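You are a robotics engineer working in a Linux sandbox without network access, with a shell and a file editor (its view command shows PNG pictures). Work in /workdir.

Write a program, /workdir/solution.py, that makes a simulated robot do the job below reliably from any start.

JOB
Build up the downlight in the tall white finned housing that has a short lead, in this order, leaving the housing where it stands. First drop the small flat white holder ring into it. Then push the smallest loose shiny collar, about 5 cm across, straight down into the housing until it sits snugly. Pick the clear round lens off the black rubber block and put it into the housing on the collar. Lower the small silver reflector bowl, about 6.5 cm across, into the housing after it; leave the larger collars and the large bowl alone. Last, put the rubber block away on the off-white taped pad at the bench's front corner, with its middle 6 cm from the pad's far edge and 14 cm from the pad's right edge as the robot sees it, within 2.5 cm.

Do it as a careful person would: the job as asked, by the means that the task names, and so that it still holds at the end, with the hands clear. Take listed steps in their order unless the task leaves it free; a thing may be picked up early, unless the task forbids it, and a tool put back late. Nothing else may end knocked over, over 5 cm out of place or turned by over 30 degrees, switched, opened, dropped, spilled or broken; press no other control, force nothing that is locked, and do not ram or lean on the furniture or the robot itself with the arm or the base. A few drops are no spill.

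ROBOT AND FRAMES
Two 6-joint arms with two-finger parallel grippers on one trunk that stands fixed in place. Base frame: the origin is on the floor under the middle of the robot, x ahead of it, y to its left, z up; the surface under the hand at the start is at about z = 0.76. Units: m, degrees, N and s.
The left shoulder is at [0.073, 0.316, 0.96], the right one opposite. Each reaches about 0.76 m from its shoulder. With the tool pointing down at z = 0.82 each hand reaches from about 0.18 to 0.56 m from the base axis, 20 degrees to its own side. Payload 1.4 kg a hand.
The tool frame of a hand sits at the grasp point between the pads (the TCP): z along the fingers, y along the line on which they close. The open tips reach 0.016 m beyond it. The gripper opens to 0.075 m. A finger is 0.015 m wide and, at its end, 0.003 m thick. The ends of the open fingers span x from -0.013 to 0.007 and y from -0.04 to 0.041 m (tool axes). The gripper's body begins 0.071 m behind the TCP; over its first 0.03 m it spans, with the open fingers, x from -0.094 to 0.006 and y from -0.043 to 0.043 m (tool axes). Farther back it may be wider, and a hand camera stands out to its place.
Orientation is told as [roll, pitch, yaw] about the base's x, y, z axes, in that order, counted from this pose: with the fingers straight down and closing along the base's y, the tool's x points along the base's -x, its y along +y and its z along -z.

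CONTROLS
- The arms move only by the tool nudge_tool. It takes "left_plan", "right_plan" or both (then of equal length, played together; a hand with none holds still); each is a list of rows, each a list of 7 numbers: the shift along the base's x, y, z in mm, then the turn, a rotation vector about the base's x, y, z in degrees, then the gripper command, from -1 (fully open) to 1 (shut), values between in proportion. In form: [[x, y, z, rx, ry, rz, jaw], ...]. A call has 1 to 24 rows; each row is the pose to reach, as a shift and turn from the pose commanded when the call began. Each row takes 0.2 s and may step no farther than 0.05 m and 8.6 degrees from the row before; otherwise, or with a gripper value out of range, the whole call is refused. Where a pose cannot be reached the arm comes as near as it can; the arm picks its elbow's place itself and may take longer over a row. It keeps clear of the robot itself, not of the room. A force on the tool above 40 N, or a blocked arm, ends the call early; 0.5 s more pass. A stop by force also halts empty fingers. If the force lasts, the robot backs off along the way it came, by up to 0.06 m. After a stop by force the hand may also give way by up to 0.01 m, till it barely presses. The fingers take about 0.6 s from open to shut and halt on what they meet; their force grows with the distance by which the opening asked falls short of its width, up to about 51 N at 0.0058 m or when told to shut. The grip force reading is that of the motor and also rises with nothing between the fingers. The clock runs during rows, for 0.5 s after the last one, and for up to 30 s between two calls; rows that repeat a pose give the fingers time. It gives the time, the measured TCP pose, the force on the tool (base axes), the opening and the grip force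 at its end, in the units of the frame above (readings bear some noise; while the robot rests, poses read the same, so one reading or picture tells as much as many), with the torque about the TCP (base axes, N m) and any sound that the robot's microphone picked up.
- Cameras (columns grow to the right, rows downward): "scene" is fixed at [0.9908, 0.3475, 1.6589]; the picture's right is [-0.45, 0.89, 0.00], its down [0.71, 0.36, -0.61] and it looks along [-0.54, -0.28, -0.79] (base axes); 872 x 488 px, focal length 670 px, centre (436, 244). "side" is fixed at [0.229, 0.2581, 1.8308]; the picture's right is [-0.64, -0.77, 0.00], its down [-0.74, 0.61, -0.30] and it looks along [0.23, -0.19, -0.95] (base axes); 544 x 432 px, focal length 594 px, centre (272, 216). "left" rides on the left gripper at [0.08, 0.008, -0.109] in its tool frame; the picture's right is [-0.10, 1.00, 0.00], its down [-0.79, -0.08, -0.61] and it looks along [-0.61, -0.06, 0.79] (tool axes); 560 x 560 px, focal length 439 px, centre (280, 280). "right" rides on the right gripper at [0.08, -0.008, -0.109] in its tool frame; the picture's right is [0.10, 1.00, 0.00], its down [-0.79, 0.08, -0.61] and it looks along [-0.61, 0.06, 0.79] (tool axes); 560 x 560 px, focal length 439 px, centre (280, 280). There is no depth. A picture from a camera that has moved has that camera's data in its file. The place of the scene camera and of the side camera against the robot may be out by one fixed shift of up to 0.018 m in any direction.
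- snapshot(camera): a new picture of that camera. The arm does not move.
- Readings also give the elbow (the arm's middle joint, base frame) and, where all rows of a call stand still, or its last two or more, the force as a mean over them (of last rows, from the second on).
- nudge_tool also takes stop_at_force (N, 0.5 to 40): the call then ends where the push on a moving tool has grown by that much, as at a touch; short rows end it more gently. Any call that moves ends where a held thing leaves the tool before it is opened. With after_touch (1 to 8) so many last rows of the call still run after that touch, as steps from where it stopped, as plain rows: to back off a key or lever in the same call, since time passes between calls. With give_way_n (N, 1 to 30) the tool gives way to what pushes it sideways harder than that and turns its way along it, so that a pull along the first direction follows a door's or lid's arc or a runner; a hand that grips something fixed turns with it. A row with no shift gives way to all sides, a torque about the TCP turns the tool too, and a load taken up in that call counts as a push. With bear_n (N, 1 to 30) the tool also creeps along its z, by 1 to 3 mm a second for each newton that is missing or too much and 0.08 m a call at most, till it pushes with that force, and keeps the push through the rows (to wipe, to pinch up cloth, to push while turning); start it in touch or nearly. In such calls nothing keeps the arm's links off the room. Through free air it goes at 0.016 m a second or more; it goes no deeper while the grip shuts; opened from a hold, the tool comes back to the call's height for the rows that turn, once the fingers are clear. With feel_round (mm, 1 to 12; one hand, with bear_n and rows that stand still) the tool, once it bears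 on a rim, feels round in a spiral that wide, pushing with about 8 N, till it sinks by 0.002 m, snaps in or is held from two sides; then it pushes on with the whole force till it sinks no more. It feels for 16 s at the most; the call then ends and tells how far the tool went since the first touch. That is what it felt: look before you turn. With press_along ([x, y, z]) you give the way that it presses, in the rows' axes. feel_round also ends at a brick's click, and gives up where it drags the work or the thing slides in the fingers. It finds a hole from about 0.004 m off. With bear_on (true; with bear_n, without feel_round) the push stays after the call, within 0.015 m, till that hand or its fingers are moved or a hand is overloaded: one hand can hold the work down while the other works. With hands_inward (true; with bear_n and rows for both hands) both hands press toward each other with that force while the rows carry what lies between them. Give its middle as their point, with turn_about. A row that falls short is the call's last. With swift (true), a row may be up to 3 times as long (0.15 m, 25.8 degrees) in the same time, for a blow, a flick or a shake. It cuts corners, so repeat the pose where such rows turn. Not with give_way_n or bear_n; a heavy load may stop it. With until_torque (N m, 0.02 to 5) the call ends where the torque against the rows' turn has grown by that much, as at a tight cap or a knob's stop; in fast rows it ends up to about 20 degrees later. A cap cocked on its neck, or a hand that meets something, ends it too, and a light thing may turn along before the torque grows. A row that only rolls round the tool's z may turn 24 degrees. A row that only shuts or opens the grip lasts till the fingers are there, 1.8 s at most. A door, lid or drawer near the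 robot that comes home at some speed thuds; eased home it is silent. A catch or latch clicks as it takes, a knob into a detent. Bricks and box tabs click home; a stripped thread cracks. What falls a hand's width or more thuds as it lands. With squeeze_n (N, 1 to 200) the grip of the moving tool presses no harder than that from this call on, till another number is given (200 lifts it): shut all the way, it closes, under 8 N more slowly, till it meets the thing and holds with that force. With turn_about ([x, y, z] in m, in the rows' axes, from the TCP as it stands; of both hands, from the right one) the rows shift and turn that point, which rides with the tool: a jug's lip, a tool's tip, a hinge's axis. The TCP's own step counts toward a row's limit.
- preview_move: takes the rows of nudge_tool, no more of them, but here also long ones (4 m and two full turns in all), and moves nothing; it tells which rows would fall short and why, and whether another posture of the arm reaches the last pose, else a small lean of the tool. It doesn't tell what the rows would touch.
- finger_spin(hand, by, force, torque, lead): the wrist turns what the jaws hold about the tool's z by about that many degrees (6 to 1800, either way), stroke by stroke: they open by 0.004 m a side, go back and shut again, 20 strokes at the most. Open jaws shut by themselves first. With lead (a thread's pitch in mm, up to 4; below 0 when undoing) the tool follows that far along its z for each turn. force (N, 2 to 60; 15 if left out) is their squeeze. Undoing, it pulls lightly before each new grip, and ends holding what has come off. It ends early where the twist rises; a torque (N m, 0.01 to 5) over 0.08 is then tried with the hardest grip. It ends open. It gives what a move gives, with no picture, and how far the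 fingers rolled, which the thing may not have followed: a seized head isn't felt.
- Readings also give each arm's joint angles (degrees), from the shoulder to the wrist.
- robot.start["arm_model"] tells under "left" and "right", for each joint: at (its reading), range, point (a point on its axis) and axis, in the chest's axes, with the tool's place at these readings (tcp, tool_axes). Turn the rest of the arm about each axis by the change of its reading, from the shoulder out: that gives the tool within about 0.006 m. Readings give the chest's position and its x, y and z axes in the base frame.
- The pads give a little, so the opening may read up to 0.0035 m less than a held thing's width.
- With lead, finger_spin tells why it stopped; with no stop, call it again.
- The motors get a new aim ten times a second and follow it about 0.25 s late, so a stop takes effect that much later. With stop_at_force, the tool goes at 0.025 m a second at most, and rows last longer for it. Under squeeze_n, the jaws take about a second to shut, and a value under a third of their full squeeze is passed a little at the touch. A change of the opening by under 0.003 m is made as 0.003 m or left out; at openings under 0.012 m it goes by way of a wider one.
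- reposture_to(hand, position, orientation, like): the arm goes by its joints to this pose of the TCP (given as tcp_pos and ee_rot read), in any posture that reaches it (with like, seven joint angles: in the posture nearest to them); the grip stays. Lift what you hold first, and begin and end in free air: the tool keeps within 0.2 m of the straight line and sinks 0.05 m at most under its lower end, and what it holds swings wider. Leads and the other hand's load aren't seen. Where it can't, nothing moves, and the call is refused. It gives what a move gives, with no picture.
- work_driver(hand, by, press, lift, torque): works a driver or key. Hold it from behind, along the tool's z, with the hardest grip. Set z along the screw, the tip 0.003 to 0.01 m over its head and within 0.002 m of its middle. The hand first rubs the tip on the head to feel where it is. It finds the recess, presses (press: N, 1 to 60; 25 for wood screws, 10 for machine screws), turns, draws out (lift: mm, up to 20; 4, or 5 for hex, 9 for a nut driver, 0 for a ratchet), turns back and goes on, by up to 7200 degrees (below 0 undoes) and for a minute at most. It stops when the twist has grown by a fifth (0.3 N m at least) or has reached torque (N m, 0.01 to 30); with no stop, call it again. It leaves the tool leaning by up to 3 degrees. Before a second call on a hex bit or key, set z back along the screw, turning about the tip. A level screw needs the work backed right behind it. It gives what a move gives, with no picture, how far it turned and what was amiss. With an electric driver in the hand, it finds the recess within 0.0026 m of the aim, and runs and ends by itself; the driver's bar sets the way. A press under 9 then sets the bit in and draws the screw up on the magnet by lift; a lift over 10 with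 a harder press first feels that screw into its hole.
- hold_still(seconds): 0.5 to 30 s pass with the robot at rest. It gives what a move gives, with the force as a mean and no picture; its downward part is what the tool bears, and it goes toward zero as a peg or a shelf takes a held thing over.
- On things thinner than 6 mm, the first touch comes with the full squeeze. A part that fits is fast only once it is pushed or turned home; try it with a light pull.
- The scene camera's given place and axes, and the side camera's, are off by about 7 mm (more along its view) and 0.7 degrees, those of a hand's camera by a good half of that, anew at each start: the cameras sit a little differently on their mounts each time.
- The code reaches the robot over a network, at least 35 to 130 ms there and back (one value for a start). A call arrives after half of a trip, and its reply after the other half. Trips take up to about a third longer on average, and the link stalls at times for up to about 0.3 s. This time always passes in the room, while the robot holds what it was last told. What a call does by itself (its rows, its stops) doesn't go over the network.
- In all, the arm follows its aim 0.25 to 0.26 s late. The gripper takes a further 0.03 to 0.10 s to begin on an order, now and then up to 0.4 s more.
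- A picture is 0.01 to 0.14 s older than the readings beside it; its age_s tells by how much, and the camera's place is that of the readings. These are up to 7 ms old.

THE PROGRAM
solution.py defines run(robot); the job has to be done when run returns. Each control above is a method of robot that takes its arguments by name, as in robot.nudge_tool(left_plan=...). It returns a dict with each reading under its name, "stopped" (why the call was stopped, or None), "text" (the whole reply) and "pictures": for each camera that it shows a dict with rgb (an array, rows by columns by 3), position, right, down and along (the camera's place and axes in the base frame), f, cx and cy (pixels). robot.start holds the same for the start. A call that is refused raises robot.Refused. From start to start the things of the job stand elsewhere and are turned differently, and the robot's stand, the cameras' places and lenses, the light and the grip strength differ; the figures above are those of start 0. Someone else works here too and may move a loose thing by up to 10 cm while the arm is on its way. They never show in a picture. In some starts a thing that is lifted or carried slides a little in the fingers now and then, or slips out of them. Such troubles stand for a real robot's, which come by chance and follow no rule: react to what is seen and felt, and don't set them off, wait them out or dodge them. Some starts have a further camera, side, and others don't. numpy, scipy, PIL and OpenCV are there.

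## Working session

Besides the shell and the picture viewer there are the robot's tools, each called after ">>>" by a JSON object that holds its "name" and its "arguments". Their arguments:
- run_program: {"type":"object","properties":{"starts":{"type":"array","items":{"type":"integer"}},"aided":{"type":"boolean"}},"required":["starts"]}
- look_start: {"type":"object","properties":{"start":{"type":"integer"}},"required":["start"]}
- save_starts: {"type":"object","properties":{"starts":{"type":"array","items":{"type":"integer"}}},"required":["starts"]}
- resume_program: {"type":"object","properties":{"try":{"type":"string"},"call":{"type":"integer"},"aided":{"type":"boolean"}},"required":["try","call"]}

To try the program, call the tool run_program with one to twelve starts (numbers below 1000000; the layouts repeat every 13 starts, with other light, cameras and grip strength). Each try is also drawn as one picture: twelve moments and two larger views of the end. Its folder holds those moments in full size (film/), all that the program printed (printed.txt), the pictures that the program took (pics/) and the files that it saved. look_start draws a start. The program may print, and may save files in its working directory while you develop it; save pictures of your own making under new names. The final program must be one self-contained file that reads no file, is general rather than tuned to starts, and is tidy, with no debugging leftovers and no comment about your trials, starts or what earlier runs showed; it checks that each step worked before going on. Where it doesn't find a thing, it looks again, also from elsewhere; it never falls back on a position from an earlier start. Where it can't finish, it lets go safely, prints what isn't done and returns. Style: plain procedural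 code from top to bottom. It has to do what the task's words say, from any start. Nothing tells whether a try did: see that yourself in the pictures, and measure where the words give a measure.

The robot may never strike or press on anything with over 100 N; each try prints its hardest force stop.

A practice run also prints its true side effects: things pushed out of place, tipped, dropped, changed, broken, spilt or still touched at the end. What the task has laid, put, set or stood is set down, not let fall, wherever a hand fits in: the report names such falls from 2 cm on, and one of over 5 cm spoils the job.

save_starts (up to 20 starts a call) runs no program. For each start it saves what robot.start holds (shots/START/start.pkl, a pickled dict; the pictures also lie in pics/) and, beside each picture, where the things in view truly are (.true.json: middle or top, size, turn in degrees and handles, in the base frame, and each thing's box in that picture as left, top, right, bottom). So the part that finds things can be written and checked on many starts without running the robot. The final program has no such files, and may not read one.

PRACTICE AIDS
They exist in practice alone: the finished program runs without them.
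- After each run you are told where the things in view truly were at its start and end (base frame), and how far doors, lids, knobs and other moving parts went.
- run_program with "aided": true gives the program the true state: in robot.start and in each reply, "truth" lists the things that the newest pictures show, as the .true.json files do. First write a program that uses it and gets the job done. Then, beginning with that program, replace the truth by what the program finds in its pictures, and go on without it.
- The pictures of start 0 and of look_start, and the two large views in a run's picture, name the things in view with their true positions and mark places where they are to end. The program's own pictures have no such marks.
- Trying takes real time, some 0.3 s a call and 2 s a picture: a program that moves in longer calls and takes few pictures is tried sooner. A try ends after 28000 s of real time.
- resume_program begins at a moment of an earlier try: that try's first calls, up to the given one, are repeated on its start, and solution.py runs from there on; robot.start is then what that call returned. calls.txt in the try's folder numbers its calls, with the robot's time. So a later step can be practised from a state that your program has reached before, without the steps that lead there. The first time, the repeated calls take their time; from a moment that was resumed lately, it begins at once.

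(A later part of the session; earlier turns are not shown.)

```bash
cd /workdir; cat dev/mk.sh; cat dev/p1.py dev/p2.py
```

```text
cd /workdir; cat dev/p1.py dev/p2.py dev/p3.py dev/p4.py > dev/full.py; cat dev/full.py dev/hooks.py "$@" > solution.py; python3 -m py_compile solution.py
"""Builds up the downlight (ring, collar, lens, reflector) and puts the rubber block away on the pad.

The fixed cameras propose where things are; the hand's camera confirms and measures them by fitting their outlines.
A thing's place is the middle of its top. The hand's place is the point between the ends of its fingers.
"""
from contextlib import suppress

import cv2
import numpy as np
from scipy.ndimage import map_coordinates, maximum_filter
from scipy.spatial.transform import Rotation

BENCH = 0.76
TRAVEL = BENCH + 0.115
UP = np.array([0.0, 0.0, 1.0])
FLAT = np.array([1.0, 1.0, 0.0])

# The arm. A rotation is counted from "fingers down, closing along y", like the robot's own readings.
TOOL_DOWN = np.diag([-1.0, 1.0, -1.0])
JOINTS = [0, 1, 3, 4, 5, 6]
TIP = np.array([-0.005, 0.0, -0.016])
FULL_GAP = 0.075
# For each joint: degrees by which it trails its aim, degrees lost when a short move reverses, and N m per degree.
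LAG = np.array([0.24, 0.9, 0.33, 0.38, 0.42, 0.28])
PLAY = np.array([0.0, 0.0, 0.0, 0.2, 0.65, 0.0])
STIFFNESS = np.array([1.4, 1.4, 1.4, 0.175, 0.175, 0.175])
LEAST_BEND, MOST_BEND = 24.0, 150.0
REACH = 0.665
# The tilt at which the wedge of the fingers stands symmetric.
UPRIGHT = 23
# Sections through a finger, in tool axes: z, x of its sloping edge, thickness.
FINGER = np.array([(0.016, 0.001, 0.0025), (-0.006, -0.021, 0.007), (-0.024, -0.039, 0.015), (-0.052, -0.075, 0.029)])

# The things. circles: radius, height from the top, and whether the picture gets lighter outward (1), darker (-1) or either (0).
# underside: the circles that show when it lies the other way up.
# solid: heights and radii of a body that hides parts of the circles.
# looks: weighted cues for the coarse search, each on a band of some radius, height and width.
# grip: depth of the fingertips under the top, opening to go in with, opening to ask for, opening when it holds.
# ahead: how far outward of its middle it is gripped, which lets the leaning fingers go deeper into the housing.
# squeeze: the limit on the grip's force. loosen: the opening that lets it go inside the housing.
# seat: how far under the housing's rim the top of the part comes to lie. astray: how far off the middle it may lie there.
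THINGS = {
    "housing": dict(
        height=0.067, radius=0.047, circles=[(0.0461, 0.0, -1), (0.0359, 0.0, 1)],
        looks=[("edge", 0.0461, 0.0, 0.0012, -0.6), ("edge", 0.0359, 0.0, 0.0012, 0.6)]),
    "ring": dict(
        height=0.003, radius=0.019, circles=[(0.019, 0.0, -1), (0.0088, 0.0, 1)], underside=[(0.019, 0.0, -1), (0.0064, 0.0, 1)],
        looks=[("edge", 0.019, 0.0, 0.0009, -0.65), ("edge", 0.0088, 0.0, 0.0009, 0.4), ("busy", 0.03, 0.0, 0.003, -0.4)],
        grip=(0.0045, 0.052, 0.0, 0.0365), squeeze=15, loosen=0.041, seat=0.049, astray=0.007),
    "collar": dict(
        height=0.028, radius=0.0265, circles=[(0.025, -0.0134, 1), (0.0077, 0.0, 0)],
        solid=[(-0.0134, 0.019), (0.0, 0.0105)],
        looks=[("edge", 0.0245, -0.0134, 0.0009, 0.3), ("edge", 0.0077, 0.0, 0.0009, 0.3),
               ("edge", 0.0275, -0.0134, 0.0009, -0.18), ("busy", 0.016, -0.0134, 0.005, 0.68),
               ("busy", 0.038, -0.0134, 0.003, -0.36)],
        grip=(0.019, 0.066, 0.0, 0.051), squeeze=15, loosen=0.0552, seat=0.024, astray=0.0055),
    "lens": dict(
        height=0.003, radius=0.0225, circles=[(0.0211, 0.0, 1), (0.0223, -0.0004, -1), (0.0223, -0.0019, -1)],
        solid=[(-0.0004, 0.0221)],
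        looks=[("edge", 0.0228, 0.0, 0.0009, -1.15), ("busy", 0.008, 0.0, 0.005, -0.25), ("busy", 0.034, 0.0, 0.003, -0.14)],
        grip=(0.004, 0.058, 0.0, 0.0435), ahead=0.0035, squeeze=15, loosen=0.047, seat=0.021),
    "reflector": dict(
        height=0.025, radius=0.035, circles=[(0.0322, -0.0219, 1), (0.0343, -0.0223, -1), (0.0213, 0.0, 0), (0.0235, 0.0, 0)],
        solid=[(-0.02, 0.0305), (-0.01, 0.0285), (0.0, 0.0225)],
        looks=[("edge", 0.0345, -0.0221, 0.0009, -0.26), ("edge", 0.0213, 0.0, 0.0009, 0.6),
               ("edge", 0.031, -0.0221, 0.0009, 0.48), ("busy", 0.046, -0.0221, 0.003, -0.14)],
        grip=(0.0115, 0.02, 0.041, 0.0298), squeeze=200, loosen=0.02, seat=0.007),
    "block": dict(
        height=0.024, radius=0.034,
        looks=[("dark", 0.008, -0.012, 0.007, 1.3), ("dark", 0.056, -0.012, 0.005, -1.3),
               ("busy", 0.06, -0.012, 0.005, -0.7)],
        grip=(0.013, 0.06, 0.0, 0.0286), squeeze=15),
}
PARTS = ["ring", "collar", "lens", "reflector"]
BLOCK = np.array([0.06, 0.03, 0.024])
MOUTH = 0.0358
PAD = np.array([0.26, 0.31])
PAD_TOP = BENCH + 0.002
FROM_PAD_EDGES = np.array([-0.06, 0.14, 0.0])

TRIES = 10
# The reflector enters the mouth with its near edge lowered by DIP degrees. Each try lowers a slightly different point of it.
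DIP = 12
SWERVES = (0, 18, -18, 9, -9, 18)
PUSHES = (5, 11, 17)
WORK_AREA = np.array([0.2, -0.42]), np.array([0.8, 0.7])
# Where the hand looks next when a thing isn't found: bearing from its shoulder toward the other arm, and distance.
OUTLOOKS = [None, (-15, 0.5), (15, 0.55), (35, 0.55), (30, 0.38), (-5, 0.38), (-40, 0.45), (0, 0.66), (25, 0.66)]


# ---------------------------------------------------------------- geometry

def turn(vector):
    return cv2.Rodrigues(np.radians(np.array(vector, float)))[0]


def turn_between(a, b):
    return Rotation.from_matrix(b @ a.T).as_rotvec(degrees=True)


def turn_onto(a, b):
    """The shortest turn from one direction to another."""
    axis = np.cross(a, b)
    return axis / (np.linalg.norm(axis) + 1e-12) * np.degrees(np.arctan2(np.linalg.norm(axis), a @ b))


def attitude(yaw, tilt):
    """The hand turned by yaw, its fingers pointing outward by tilt."""
    return turn([0, 0, yaw]) @ turn([0, -tilt, 0])


def level_distance(a, b):
    return float(np.hypot(a[0] - b[0], a[1] - b[1]))


def clipped(vector, length):
    return vector * min(1.0, length / (np.linalg.norm(vector) + 1e-9))


def ring_of(count):
    angles = np.arange(count) * 2 * np.pi / count
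    return np.stack([np.cos(angles), np.sin(angles), 0 * angles], 1)


def box(*sides):
    return np.stack(np.meshgrid(*sides), -1).reshape(-1, 3)


def finger_corners(sections, gap, side):
    return np.array([(x, side * (gap / 2 + y), z) for z, sloping, thick in sections
                     for x in (sloping, 0.007) for y in (0, thick)])


def hand_points(gap, rotation):
    """Points on the fingers, the gripper's body and the camera, measured from the fingertips."""
    depths = np.arange(0.016, -0.052, -0.001)
    sections = np.stack([np.interp(-depths, -FINGER[:, 0], column) for column in FINGER.T], 1)
    body = box(np.linspace(-0.094, 0.01, 6), np.linspace(-0.075, 0.075, 9), [-0.068])
    camera = box(np.linspace(0.055, 0.11, 4), np.linspace(-0.035, 0.035, 5), [-0.093, -0.125])
    points = np.vstack([finger_corners(sections, gap, -1), finger_corners(sections, gap, 1), body, camera])
    return (points @ TOOL_DOWN - TIP) @ rotation.T


# ---------------------------------------------------------------- the arms

def new_arm(robot, side):
    """lean: how the hand truly stands against its reading. mount: where its camera truly sits."""
    arm = dict(robot=robot, side=side, model=robot.start["arm_model"][side], reply=robot.start,
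               chest=np.array(robot.start["chest position"]), lean=np.eye(3), mount=np.zeros(3), calibrated=False,
               lag=np.array([LAG, LAG]), way=np.zeros(6), most_bend=MOST_BEND, load=None)
    view, (position, rotation) = as_view(robot.start["pictures"][side]), read_pose(arm)
    arm.update(shoulder=arm["chest"] + arm["model"]["point"][0], aim=joint_angles(arm),
               camera=(view["axes"] @ (position - view["position"]), view["axes"] @ rotation))
    return arm


def reading(arm, name):
    return np.array(arm["reply"][arm["side"] + "_" + name], float)


def read_pose(arm):
    return reading(arm, "tcp_pos"), Rotation.from_euler("xyz", reading(arm, "ee_rot"), degrees=True).as_matrix()


def tip_pose(arm):
    position, rotation = read_pose(arm)
    rotation = arm["lean"] @ rotation
    return position + rotation @ TIP, rotation


def bearing(arm, point):
    return np.degrees(np.arctan2(point[1] - arm["shoulder"][1], point[0] - arm["shoulder"][0]))


def forward(arm, angles):
    """The TCP's position and rotation at these joint angles, and the Jacobian."""
    model = arm["model"]
    rotation, shift, axes, points = np.eye(3), arm["chest"], [], []
    for angle, j in zip(angles, JOINTS):
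        axis, point = np.array(model["axis"][j]) / np.linalg.norm(model["axis"][j]), np.array(model["point"][j])
        axes.append(rotation @ axis)
        points.append(rotation @ point + shift)
        rotation = rotation @ turn(axis * (angle - model["at"][j]))
        shift = points[-1] - rotation @ point
    position = rotation @ model["tcp"] + shift
    jacobian = np.vstack([np.cross(axes, position - np.array(points)).T, np.array(axes).T])
    return position, rotation @ np.array(model["tool_axes"]).T @ TOOL_DOWN, jacobian


def least_bend(arm, tip):
    """The elbow is kept from straightening. A hand that leans inward reaches farther than it reads, and needs more bend."""
    inward = arm["lean"] @ UP @ turn([0, 0, bearing(arm, tip)])[:, 0]
    return 2 * np.degrees(np.arccos(np.cos(np.radians(LEAST_BEND / 2)) - 0.5 * max(inward, 0)))


def inverse(arm, tip, rotation):
    """The joint angles that come nearest to a pose of the fingertips, and whether they reach it."""
    position, rotation = tip - rotation @ TIP, arm["lean"].T @ rotation
    limits = np.array(arm["model"]["range"])[JOINTS] + [2.0, -2.0]
    limits[2] = least_bend(arm, tip), arm["most_bend"]
    angles = np.array([bearing(arm, tip) * (1 if arm["side"] == "right" else -1), 40, 70, 50, 90, 0])
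    for _ in range(30):
        at, facing, jacobian = forward(arm, angles)
        error = np.r_[position - at, 0.05 * np.radians(turn_between(facing, rotation))]
        jacobian[3:] *= 0.05
        free = np.ones(6, bool)
        for _ in range(2):
            step = np.zeros(6)
            step[free] = np.degrees(np.linalg.lstsq(jacobian[:, free], error, rcond=1e-4)[0])
            free &= ~((angles <= limits[:, 0]) & (step < 0) | (angles >= limits[:, 1]) & (step > 0))
        if np.abs(step).max() < 0.002:
            break
        angles = np.clip(angles + step * min(1.0, 25 / np.abs(step).max()), *limits.T)
    return angles, np.linalg.norm(error) < 5e-5


def joint_angles(arm):
    """The joint readings, refined by the finer reading of the pose."""
    rounded = reading(arm, "joint angles")[JOINTS]
    at, facing, jacobian = forward(arm, rounded)
    position, rotation = read_pose(arm)
    error = np.r_[(position - at) / 1e-4, np.radians(turn_between(facing, rotation)) / 6e-4]
    jacobian = np.radians(jacobian) / np.repeat([1e-4, 6e-4], 3)[:, None]
    return rounded + np.linalg.solve(jacobian.T @ jacobian + np.eye(6) / 0.04 ** 2, jacobian.T @ error)


def drive(arm, aim):
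    """Sets the joints' aims. A move that is stopped, by a knock or by a thing slipping out, raises RuntimeError."""
    position, rotation, _ = forward(arm, aim)
    try:
        arm["reply"] = arm["robot"].reposture_to(
            hand=arm["side"], position=position.tolist(), like=np.insert(aim, 2, 0.0).tolist(),
            orientation=Rotation.from_matrix(rotation).as_euler("xyz", degrees=True).tolist())
    except arm["robot"].Refused:
        if aim[2] > 135:
            # The folded arm comes too near to the robot itself.
            arm["most_bend"] = aim[2] - 4
        raise
    arm["aim"] = joint_angles(arm) if arm["reply"]["stopped"] else aim
    if arm["reply"]["stopped"]:
        raise RuntimeError(arm["reply"]["stopped"])


def shift_joints(arm, change, fine=False):
    """Turns the joints, aiming each beyond its goal by the lag that its friction has shown so far.

    In a fine move the wrist's joints, which follow closely, just have their aims shifted.
    """
    angles = joint_angles(arm)
    way = np.sign(change) * (np.abs(change) > 0.03)
    entry = (way > 0).astype(int), np.arange(6)
    scale = np.array([1, level_distance(forward(arm, angles + change)[0], arm["shoulder"]) / 0.5, 1, 1, 1, 1])
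    aim = np.where(fine & (PLAY > 0), arm["aim"] + change + PLAY * (way - arm["way"]) / 2,
                   angles + change + way * arm["lag"][entry] * scale)
    drive(arm, np.where(way == 0, arm["aim"], aim))
    shown = (arm["aim"] - joint_angles(arm)) * way / scale
    moved = ((joint_angles(arm) - angles) * way > 0.3) & (shown < LAG + 0.55)
    arm["lag"][entry] += 0.25 * moved * (np.maximum(shown, 0) - arm["lag"][entry])
    arm["way"] = np.where(way == 0, arm["way"], way)


def move(arm, tip, rotation):
    shift_joints(arm, inverse(arm, tip, rotation)[0] - joint_angles(arm))


def relax(arm):
    """Takes off any push by aiming the joints at where they are."""
    drive(arm, joint_angles(arm))
    arm["way"] = np.zeros(6)


def levers(arm):
    """How far the fingertips go for a radian of each joint."""
    position, _, jacobian = forward(arm, joint_angles(arm))
    return jacobian[:3] + np.cross(jacobian[3:].T, tip_pose(arm)[0] - position).T


def trim(arm, miss):
    """A short move by the wrist alone. The shoulder joins in only where the height is to change."""
    lever, joints, change = levers(arm), [3, 4, 1] if miss[2] else [3, 4], np.zeros(6)
    change[joints] = np.linalg.solve(lever[:len(joints), joints], miss[:len(joints)])
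    change *= np.abs(change) * np.linalg.norm(lever, axis=0) > 0.0004
    height = tip_pose(arm)[0][2]
    shift_joints(arm, np.degrees(change), fine=True)
    if miss[2] > 0.002 and tip_pose(arm)[0][2] - height < 0.3 * miss[2]:
        arm["lag"][0, 1] += 0.2


def settle(arm, tip, within, tries=4):
    """Trims the fingertips' place. Returns how far they stay above it, as they do when something bears them."""
    for _ in range(tries):
        miss = tip - tip_pose(arm)[0]
        miss[2] *= abs(miss[2]) > 0.002
        if np.linalg.norm(miss) < within:
            break
        trim(arm, miss)
    return tip_pose(arm)[0][2] - tip[2]


def touch_down(arm, lowest):
    """Goes down in short steps till the hand is borne or has reached the lowest height, and takes the push off."""
    stalls = 0
    while stalls < 2 and tip_pose(arm)[0][2] > lowest:
        height = tip_pose(arm)[0][2]
        trim(arm, -(0.003 + 0.0015 * stalls) * UP)
        stalls = stalls + 1 if height - tip_pose(arm)[0][2] < 0.001 else 0
    if stalls:
        relax(arm)


def push_down(arm, force):
    """Aims the soft joints so that their torques add up to a push straight down at the fingertips."""
    torques = -force * levers(arm)[2]
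    drive(arm, joint_angles(arm) + torques / STIFFNESS + np.sign(torques) * np.minimum(LAG, np.abs(torques)))


def rise(arm, height=TRAVEL):
    tip, rotation = tip_pose(arm)
    if tip[2] < height - 0.008:
        move(arm, tip * FLAT + height * UP, rotation)


def travel(arm, tip, rotation):
    """Goes to a pose by way of a height that clears everything on the bench."""
    rise(arm)
    start, facing = tip_pose(arm)
    end, swing = tip * FLAT + max(tip[2], TRAVEL) * UP, turn_between(facing, rotation)
    legs = int(max(np.linalg.norm(end - start) / (0.08 if arm["load"] else 0.16), np.linalg.norm(swing) / 60)) + 1
    for share in np.arange(1, legs) / legs:
        angles, reached = inverse(arm, start + share * (end - start), turn(share * swing) @ facing)
        if reached or arm["load"]:
            with suppress(arm["robot"].Refused):
                shift_joints(arm, angles - joint_angles(arm))
    move(arm, end, rotation)
    if tip[2] < TRAVEL:
        move(arm, tip, rotation)


def rest(arm, shoulder):
    """Folds the arm up over its shoulder, clear of the work and of the cameras' view of it."""
    rise(arm, TRAVEL + 0.03)
    drive(arm, np.array([shoulder, -28, 100, 85, 90, 0]))


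def set_gap(arm, gap, **options):
    jaw = float(np.clip(1 - 2 * gap / FULL_GAP, -1, 1))
    arm["reply"] = arm["robot"].nudge_tool(**{arm["side"] + "_plan": [[0] * 6 + [jaw]] * 4}, **options)


def least_tilt(arm, point, least=UPRIGHT):
    """How far the fingers must point outward to work at a point."""
    yaw = bearing(arm, point)
    beyond = point + turn([0, 0, yaw]) @ [0.004, 0, 0.04]
    for tilt in range(least, 48, 2):
        angles, reached = inverse(arm, beyond, attitude(yaw, tilt))
        if reached or angles[2] > 120:
            return tilt
    return 48


def look_at(arm, point, into=False):
    """Brings a point into the hand camera's view, beside any load; into rolls the camera round to look down a bore."""
    roll, sight = (108, [0.001, 0.067, -0.073]) if into else (0, [0.03, -0.085, -0.11] if arm["load"] else [0.03, 0.0, -0.15])
    for tilt in range(12 if into else 0, 50, 3):
        rotation = attitude(bearing(arm, point), tilt) @ turn([0, 0, roll])
        angles, reached = inverse(arm, point - rotation @ sight, rotation)
        if reached and (into or angles[2] > 55):
            break
    travel(arm, point - rotation @ sight, rotation)
```

```bash
cd /workdir; cat dev/p3.py
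```

```text
# ---------------------------------------------------------------- pictures

def as_view(picture):
    grey = cv2.GaussianBlur(np.asarray(picture["rgb"], np.float32).mean(2), (0, 0), 0.8)
    return dict(grey=grey, slopes=np.gradient(grey)[::-1], free=np.ones(grey.shape, np.uint8), f=picture["f"],
                centre=np.array([picture["cx"], picture["cy"]]) - 0.5, position=np.array(picture["position"], float),
                axes=np.array([picture["right"], picture["down"], picture["along"]], float))


def project(view, points):
    local = (points - view["position"]) @ view["axes"].T
    return view["centre"] + view["f"] * local[..., :2] / np.maximum(local[..., 2:], 1e-3)


def sample(image, pixels):
    return map_coordinates(image, [pixels[..., 1], pixels[..., 0]], order=1, mode="constant")


def cover(view, points, margin=5):
    """Marks the part of the picture that the hull of the points takes up as hidden."""
    hull = cv2.convexHull(np.clip(project(view, points), -3000, 3000).astype(np.int32))
    cv2.fillConvexPoly(view["free"], hull, 0)
    cv2.polylines(view["free"], [hull], True, 0, 2 * margin)


def hide(view, name, top):
    """Returns the view without what the thing takes up in it."""
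    view, thing = dict(view, free=view["free"].copy()), THINGS[name]
    cover(view, np.vstack([top + (thing["radius"] + 0.0015) * ring_of(16) - drop * UP for drop in (0, thing["height"])]), 2)
    return view


def hand_view(arm):
    """A picture from the hand, with the camera's pose corrected and the gripper masked."""
    view = as_view(arm["robot"].snapshot(camera=arm["side"])["pictures"][arm["side"]])
    position, rotation = view["position"] + view["axes"].T @ arm["camera"][0], view["axes"].T @ arm["camera"][1]
    tool = arm["lean"] @ rotation @ TOOL_DOWN
    view["position"] = position + arm["lean"] @ (view["position"] - position) + tool @ arm["mount"]
    view["axes"] = view["axes"] @ arm["lean"].T
    view.update(tcp=position, tool=tool, gap=float(reading(arm, "finger_gap")))
    for side in (-1, 1):
        for k in range(len(FINGER) - 1):
            cover(view, position + finger_corners(FINGER[k:k + 2], view["gap"], side) @ tool.T)
    cover(view, position + box([-0.094, 0.007], [-0.07, 0.07], [-0.052, -0.1]) @ tool.T)
    return view


def normals(view, points, tangents, outward):
    pixels = project(view, points)
    along = project(view, points + 1e-4 * tangents) - pixels
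    across = np.stack([along[:, 1], -along[:, 0]], 1) / (np.linalg.norm(along, axis=1)[:, None] + 1e-12)
    side = np.sum(across * (project(view, points + 1e-4 * outward) - pixels), 1)
    return pixels, across * np.sign(side)[:, None]


def nearest_edges(view, pixels, across, polarity, reach):
    """Looks along each normal for the nearest edge that runs the right way. Returns the edges and their strength."""
    offsets = np.arange(-reach - 0.25, reach + 0.3, 0.25)
    places = pixels[:, None] + offsets[:, None] * across[:, None]
    x, y = (sample(slope, places) for slope in view["slopes"])
    slope, skew = x * across[:, :1] + y * across[:, 1:], np.abs(x * across[:, 1:] - y * across[:, :1])
    slope = np.where(polarity[:, None] == 0, np.abs(slope), slope * polarity[:, None])
    before, peak, after = slope[:, :-2], slope[:, 1:-1], slope[:, 2:]
    strength = peak * (peak >= before) * (peak > after) * (skew[:, 1:-1] < 0.4 * peak)
    best = np.arange(len(pixels)), np.argmax(np.sqrt(np.clip(strength, 0, 12)) * np.exp(-(offsets[1:-1] / reach) ** 2), 1)
    fine = 0.5 * (before - after)[best] / np.minimum((before - 2 * peak + after)[best], -1e-6)
    return pixels + (offsets[1:-1][best[1]] + 0.25 * np.clip(fine, -1, 1))[:, None] * across, strength[best]


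def fit_edges(view, outline, guess, spread, reaches, slack=1.0):
    """Fits outline(values) -> (points, tangents, outward, polarity, visible) to the picture's edges.

    The rows of spread are the likely errors of the guess.
    Returns the values and the share of the visible outline that lies on an edge.
    """
    values, used = np.array(guess, float), np.zeros(len(spread))
    for reach in reaches:
        points, tangents, outward, polarity, visible = outline(values)
        pixels, across = normals(view, points, tangents, outward)
        seen = visible & (sample(view["free"], pixels) > 0)
        edges, strength = nearest_edges(view, pixels, across, polarity, reach)
        weight, scale = seen * np.clip(strength / 4 - 0.25, 0, 1), max(0.35, reach / 5)
        slopes = np.array([np.sum((project(view, outline(values + 0.01 * step)[0]) - pixels) * across, 1)
                           for step in spread]).T / 0.01
        miss, change = np.sum((pixels - edges) * across, 1), np.zeros(len(spread))
        for _ in range(5):
            robust = weight / (1 + ((miss + slopes @ change) / scale) ** 2) / (3 * scale) ** 2
            change = np.linalg.solve(slopes.T @ (slopes * robust[:, None]) + np.eye(len(spread)),
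                                     -slopes.T @ (robust * miss) - used)
        values, used = values + change @ spread, used + change
    good = seen & (strength > 2) & (np.abs(miss + slopes @ change) < slack)
    return values, good.sum() / max(seen.sum(), 0.4 * visible.sum(), 1)


def best_fit(view, outline, starts, shifts, spread):
    """Tries each start of an outline at every shift, and fits the few that match the picture's edges best."""
    x, y = view["slopes"]
    steep = np.hypot(x, y) + 1e-3
    strong, disc = np.clip(steep / 3 - 0.33, 0, 1) * view["free"], cv2.getStructuringElement(cv2.MORPH_ELLIPSE, (5, 5))
    facing = np.array([cv2.dilate(strong * np.clip(((x * a + y * b) / steep - 0.87) / 0.1, 0, 1), disc)
                       for a, b, _ in ring_of(16).tolist()])
    matches = []
    for start in starts:
        points, tangents, outward, polarity, visible = outline(start)
        keep = np.flatnonzero(visible)[::2]
        across = normals(view, points, tangents, outward)[1][keep] * np.where(polarity[keep] < 0, -1, 1)[:, None]
        way = np.round(np.arctan2(across[:, 1], across[:, 0]) * 8 / np.pi).astype(int) % 16
        pixels = np.clip(np.round(project(view, points[keep] + shifts[:, None])), 0, np.array(x.shape[::-1]) - 1).astype(int)
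        scores = np.maximum(*(facing[k, pixels[..., 1], pixels[..., 0]]
                              for k in (way, (way + 8 * (polarity[keep] == 0)) % 16))).mean(1)
        matches += [(scores[k], np.r_[start[:3] + shifts[k], start[3:]]) for k in np.argsort(-scores)[:3]]
    starts = [start for _, start in sorted(matches, key=lambda match: -match[0])[:8]] + starts[:1]
    return max((fit_edges(view, outline, start, spread, (5, 4, 3, 2, 2)) for start in starts), key=lambda fit: fit[1])


def calibrate_mount(arm, view):
    """Finds where the hand's camera sits from the outline of the open fingers."""
    rows = []
    for side in (-1, 1):
        corners = np.array([(-0.019, 0, -0.004), (0.001, 0, 0.016), (0.007, 0, 0.016), (0.007, 0.0025, 0.016),
                            (0.007, 0.0066, -0.004)])
        corners = (corners + [0, view["gap"] / 2, 0]) * [1, side, 1]
        outward = [(0, -side, 0), (0, -side, 0), (0, 0, 1), (0, side, 0)]
        for a, b, out, count in zip(corners, corners[1:], outward, (14, 4, 4, 14)):
            rows += [(a + (b - a) * (k + 0.5) / count, (b - a) / np.linalg.norm(b - a), out) for k in range(count)]
    points, tangents, outward = (np.array(column) @ view["tool"].T for column in zip(*rows))
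    ones = np.ones(len(points))

    def outline(shift):
        return view["tcp"] + points + shift, tangents, outward, ones, ones > 0

    view = dict(view, free=np.ones_like(view["free"]))
    side = np.arange(-12, 13) * 0.001
    shift, quality = best_fit(view, outline, [np.zeros(3)], box(side, side, side[::3]) @ view["axes"], 0.01 * np.eye(3))
    if quality > 0.6:
        arm["mount"] = arm["mount"] - view["tool"].T @ shift
    return quality > 0.6


def round_outline(view, thing, circles):
    """The circles of a round thing as a function of (place, tilt about x and y, unused yaw)."""
    spokes = ring_of(72)
    local = np.vstack([radius * spokes + height * UP for radius, height, _ in circles])
    outward = np.vstack([spokes] * len(circles))
    tangents = np.cross(UP, outward)
    polarity = np.repeat([circle[2] for circle in circles], len(spokes))

    def outline(values):
        rotation = turn([values[3], values[4], 0])
        points = values[:3] + local @ rotation.T
        rays, visible = (view["position"] - points) @ rotation, np.ones(len(local), bool)
        for height, radius in thing.get("solid", []):
            passing = local + rays * ((height - local[:, 2]) / rays[:, 2])[:, None]
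            visible &= (height <= local[:, 2]) | (np.hypot(*passing.T[:2]) > radius + 0.001)
        return points, tangents @ rotation.T, outward @ rotation.T, polarity, visible

    return outline


def block_outline(view):
    """The silhouette of the block as a function of (place, tilt about x and y, yaw)."""
    rows = []
    for along, first, second in (np.roll(np.eye(3), k, 0) for k in range(3)):
        for a, b in ((first, second), (first, -second), (-first, second), (-first, -second)):
            rows += [((a + b + share * along) * (BLOCK - 0.001) / 2 - BLOCK * UP / 2, along, a, b)
                     for share in np.linspace(-0.85, 0.85, int(along @ BLOCK / 0.0025))]
    columns = [np.array(column) for column in zip(*rows)]

    def outline(values):
        rotation = turn([values[3], values[4], 0]) @ turn([0, 0, values[5]])
        local, tangents, a, b = (column @ rotation.T for column in columns)
        rays = view["position"] - values[:3] - local
        return values[:3] + local, tangents, a + b, np.ones(len(a)), np.sum(rays * a, 1) * np.sum(rays * b, 1) < 0

    return outline


def outlines_of(view, name):
    if name == "block":
        return [block_outline(view)]
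    thing = THINGS[name]
    return [round_outline(view, thing, thing[face]) for face in ("circles", "underside") if face in thing]


def best_of(fits):
    """The best fit of a thing: its place, its tilt, its yaw and how much of its outline fits."""
    values, quality = max(fits, key=lambda fit: fit[1])
    return dict(top=values[:3], tilt=np.r_[values[3:5], 0], yaw=values[5], quality=quality)


def measure_standing(view, name, guess, span, depth=0.016, tilt=3.0):
    """Fits a thing that stands about level, within span of a guess across the line of sight and depth in height."""
    distance = np.linalg.norm(guess - view["position"])
    sight, pitch = (guess - view["position"]) / distance, 3.5 * distance / view["f"]
    steep = min(sight[2], -0.3)
    side, along = (np.arange(-round(extent / step), round(extent / step) + 1) * step
                   for extent, step in ((span, pitch), (-depth / steep, 0.008)))
    level = view["axes"][:2] - np.outer(view["axes"][:2, 2] / steep, sight)
    shifts = box(side, side, along) @ np.vstack([level, sight])
    starts = [np.r_[guess, 0, 0, yaw] for yaw in (range(-90, 90, 6) if name == "block" else [0])]
    spread = np.diag([0.02, 0.02, max(depth, 0.0003), tilt, tilt, 10])
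    return best_of(best_fit(view, outline, starts, shifts, spread) for outline in outlines_of(view, name))


def measure_inside(view, housing, name):
    """Fits a part on its seat, as seen through the housing's mouth. Returns how far off the middle it lies, or None."""
    upright, mouth = turn(housing["tilt"]), np.zeros_like(view["free"])
    cv2.fillConvexPoly(mouth, project(view, housing["top"] + MOUTH * ring_of(36) @ upright.T).astype(np.int32), 1)
    view, seat = dict(view, free=view["free"] & mouth), housing["top"] - THINGS[name]["seat"] * upright @ UP
    if name == "reflector":
        # Its outline is much like the lens's, but its light side covers the dark gap round the collar.
        part = measure_standing(view, name, seat, 0.005, depth=0.001, tilt=2.0)
        bands = (project(view, housing["top"] - 0.02 * UP + radius * ring_of(72)) for radius in (0.027, 0.0335))
        inner, outer = (np.median(sample(view["grey"], band)[sample(view["free"], band) > 0]) for band in bands)
        there = inner > outer
    else:
        part = measure_standing(view, name, seat, 0.016 if name == "ring" else 0.012, depth=0.004)
        there = part["quality"] > (0.7 if name == "lens" else 0.45)
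    if there and name == "collar":
        # The bare ring has edges that pass for the collar's.
        ring = housing["top"] - THINGS["ring"]["seat"] * upright @ UP
        there = measure_standing(view, "ring", ring, 0.016, depth=0.004)["quality"] < 0.66
    return upright.T @ (part["top"] - seat) * FLAT if there else None


def measure_held(view, name, guess, axis, enough):
    """Fits a thing in the fingers. Unless enough of it fits as before, it has shifted with the pads or slid down them."""
    closing, outlines = view["tool"][:, 1], outlines_of(view, name)
    before = np.r_[guess, turn_onto(UP, axis)[:2], np.degrees(np.arctan2(-closing[0], closing[1]))]
    still = np.diag([1e-4, 1e-4, 1e-4, 0.2, 0.2, 3])
    found = best_of((before, fit_edges(view, outline, before, still, (2, 2), 1.5)[1]) for outline in outlines)
    if found["quality"] > enough:
        return found
    # Too little of the smaller parts shows to tell their distance from the camera, so they keep their place outward.
    ways, spread = np.array([closing, UP, np.cross(closing, UP)]), np.diag([0.002, 0.002, 0.002, 1.5, 1.5, 3.0])
    spread[:3, :3] = ways * [[0.002], [0.002], [0.002 if name in ("reflector", "block") else 0.00015]]
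    shifts = box(np.arange(-3, 4), np.arange(-6, 4), [0]) @ ways * 0.001
    return best_of(best_fit(view, outline, [before], shifts, spread) for outline in outlines)


def top_view(view, image, low, size, height, cell):
    """The picture as seen from straight above, for things at the given height."""
    x, y = np.mgrid[:size[0], :size[1]] * cell
    pixels = project(view, np.stack([x + low[0], y + low[1], np.full(x.shape, height)], -1)).astype(np.float32)
    return cv2.remap(image, pixels[..., 0], pixels[..., 1], cv2.INTER_LINEAR)


def search(view, name, top, low, high, cell=0.0015):
    """Places between two corners where the picture looks like the thing, as (score, place), the best first."""
    size, layers, total = tuple(int(n) for n in (np.subtract(high, low) / cell)), {}, 0
    fineness = cell * view["f"] / (view["position"][2] - top)
    grey = cv2.GaussianBlur(view["grey"], (0, 0), max(0.1, 0.3 * fineness))
    for cue, radius, height, width, weight in THINGS[name]["looks"]:
        if height not in layers:
            light = cv2.GaussianBlur(np.log(top_view(view, grey, low, size, top + height, cell) + 15), (0, 0), 0.6)
            free = cv2.erode(top_view(view, view["free"], low, size, top + height, cell), np.ones((5, 5)))
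            dark = np.minimum((cv2.morphologyEx(light, cv2.MORPH_CLOSE, np.ones((47, 47))) - light) / 0.4, 1)
            layers[height] = dark, np.array(np.gradient(light)), free.astype(np.float32)
        dark, slopes, free = layers[height]
        half = int((radius + 3 * width) / cell) + 2
        spokes = np.mgrid[-half:half + 1, -half:half + 1].astype(np.float32)
        length = np.maximum(np.hypot(*spokes), 1e-3)
        band = np.exp(-0.5 * ((length * cell - radius) / width) ** 2)
        band /= band.sum()
        steep = np.hypot(*slopes)
        pairs = dict(edge=zip(slopes / np.maximum(steep, 0.05), band * spokes / length),
                     busy=[(np.minimum(steep / 0.08, 1), band)], dark=[(dark, band)])[cue]
        share = cv2.filter2D(free, -1, band, borderType=cv2.BORDER_CONSTANT)
        value = sum(cv2.filter2D(image * free, -1, kernel, borderType=cv2.BORDER_CONSTANT) for image, kernel in pairs)
        total = total + np.where(share > 0.35, weight * value / np.maximum(share, 0.7 if cue == "edge" else 0.1), -9)
    peaks = np.argwhere((total == maximum_filter(total, 25)) & (total > 0.45))
    return sorted(((float(total[tuple(peak)]), np.r_[low + peak * cell, top]) for peak in peaks), key=lambda p: -p[0])


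def pad_goal(view):
    """Where the block belongs as this picture has it, from the pad's far and right edges; None if they don't show."""
    low, size, cell = np.array([0.05, -0.65]), (190, 250), 0.004
    free = top_view(view, view["free"], low, size, PAD_TOP, cell).astype(np.float32)
    light = np.log(top_view(view, view["grey"], low, size, PAD_TOP, cell) + 15)
    light = np.clip(light - np.median(light[free > 0]), -0.1, 0.5) * free
    grid, matches = np.moveaxis(np.mgrid[-60:61, -60:61] * cell, 0, -1), []
    for yaw in range(-30, 31, 5):
        beyond = (np.abs(grid @ turn([0, 0, yaw])[:2, :2]) - PAD / 2).max(-1)
        inner, outer = (beyond < 0) & (beyond > -0.04), (beyond > 0) & (beyond < 0.03)
        score = cv2.filter2D(light, -1, (inner / inner.sum() - outer / outer.sum()).astype(np.float32))
        matches.append((score.max(), *(low + cell * np.array(np.unravel_index(score.argmax(), size))), yaw))
    score, *guess = max(matches)
    shares = np.linspace(-0.9, 0.9, 50)[:, None]
    outward = np.repeat([[1.0, 0, 0], [0, -1.0, 0], [0, 1.0, 0]], len(shares), 0)
    tangents = np.cross(UP, outward)
    unit = outward + np.vstack([shares] * 3) * tangents

    def outline(values):
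        rotation = turn([0, 0, values[2]])
        points = np.r_[values[:2], PAD_TOP] + unit * np.r_[PAD[0], values[3], 0] / 2 @ rotation.T
        return points, tangents @ rotation.T, outward @ rotation.T, -np.ones(len(unit)), np.ones(len(unit), bool)

    values, quality = fit_edges(view, outline, np.r_[guess, PAD[1]], np.diag([0.02, 0.02, 5, 0.015]), (8, 6, 4, 3, 2), 1.5)
    if score < 0.12 or quality < 0.45:
        return None
    return np.r_[values[:2], PAD_TOP] + turn([0, 0, values[2]]) @ ([PAD[0] / 2, -values[3] / 2, 0] + FROM_PAD_EDGES)
```

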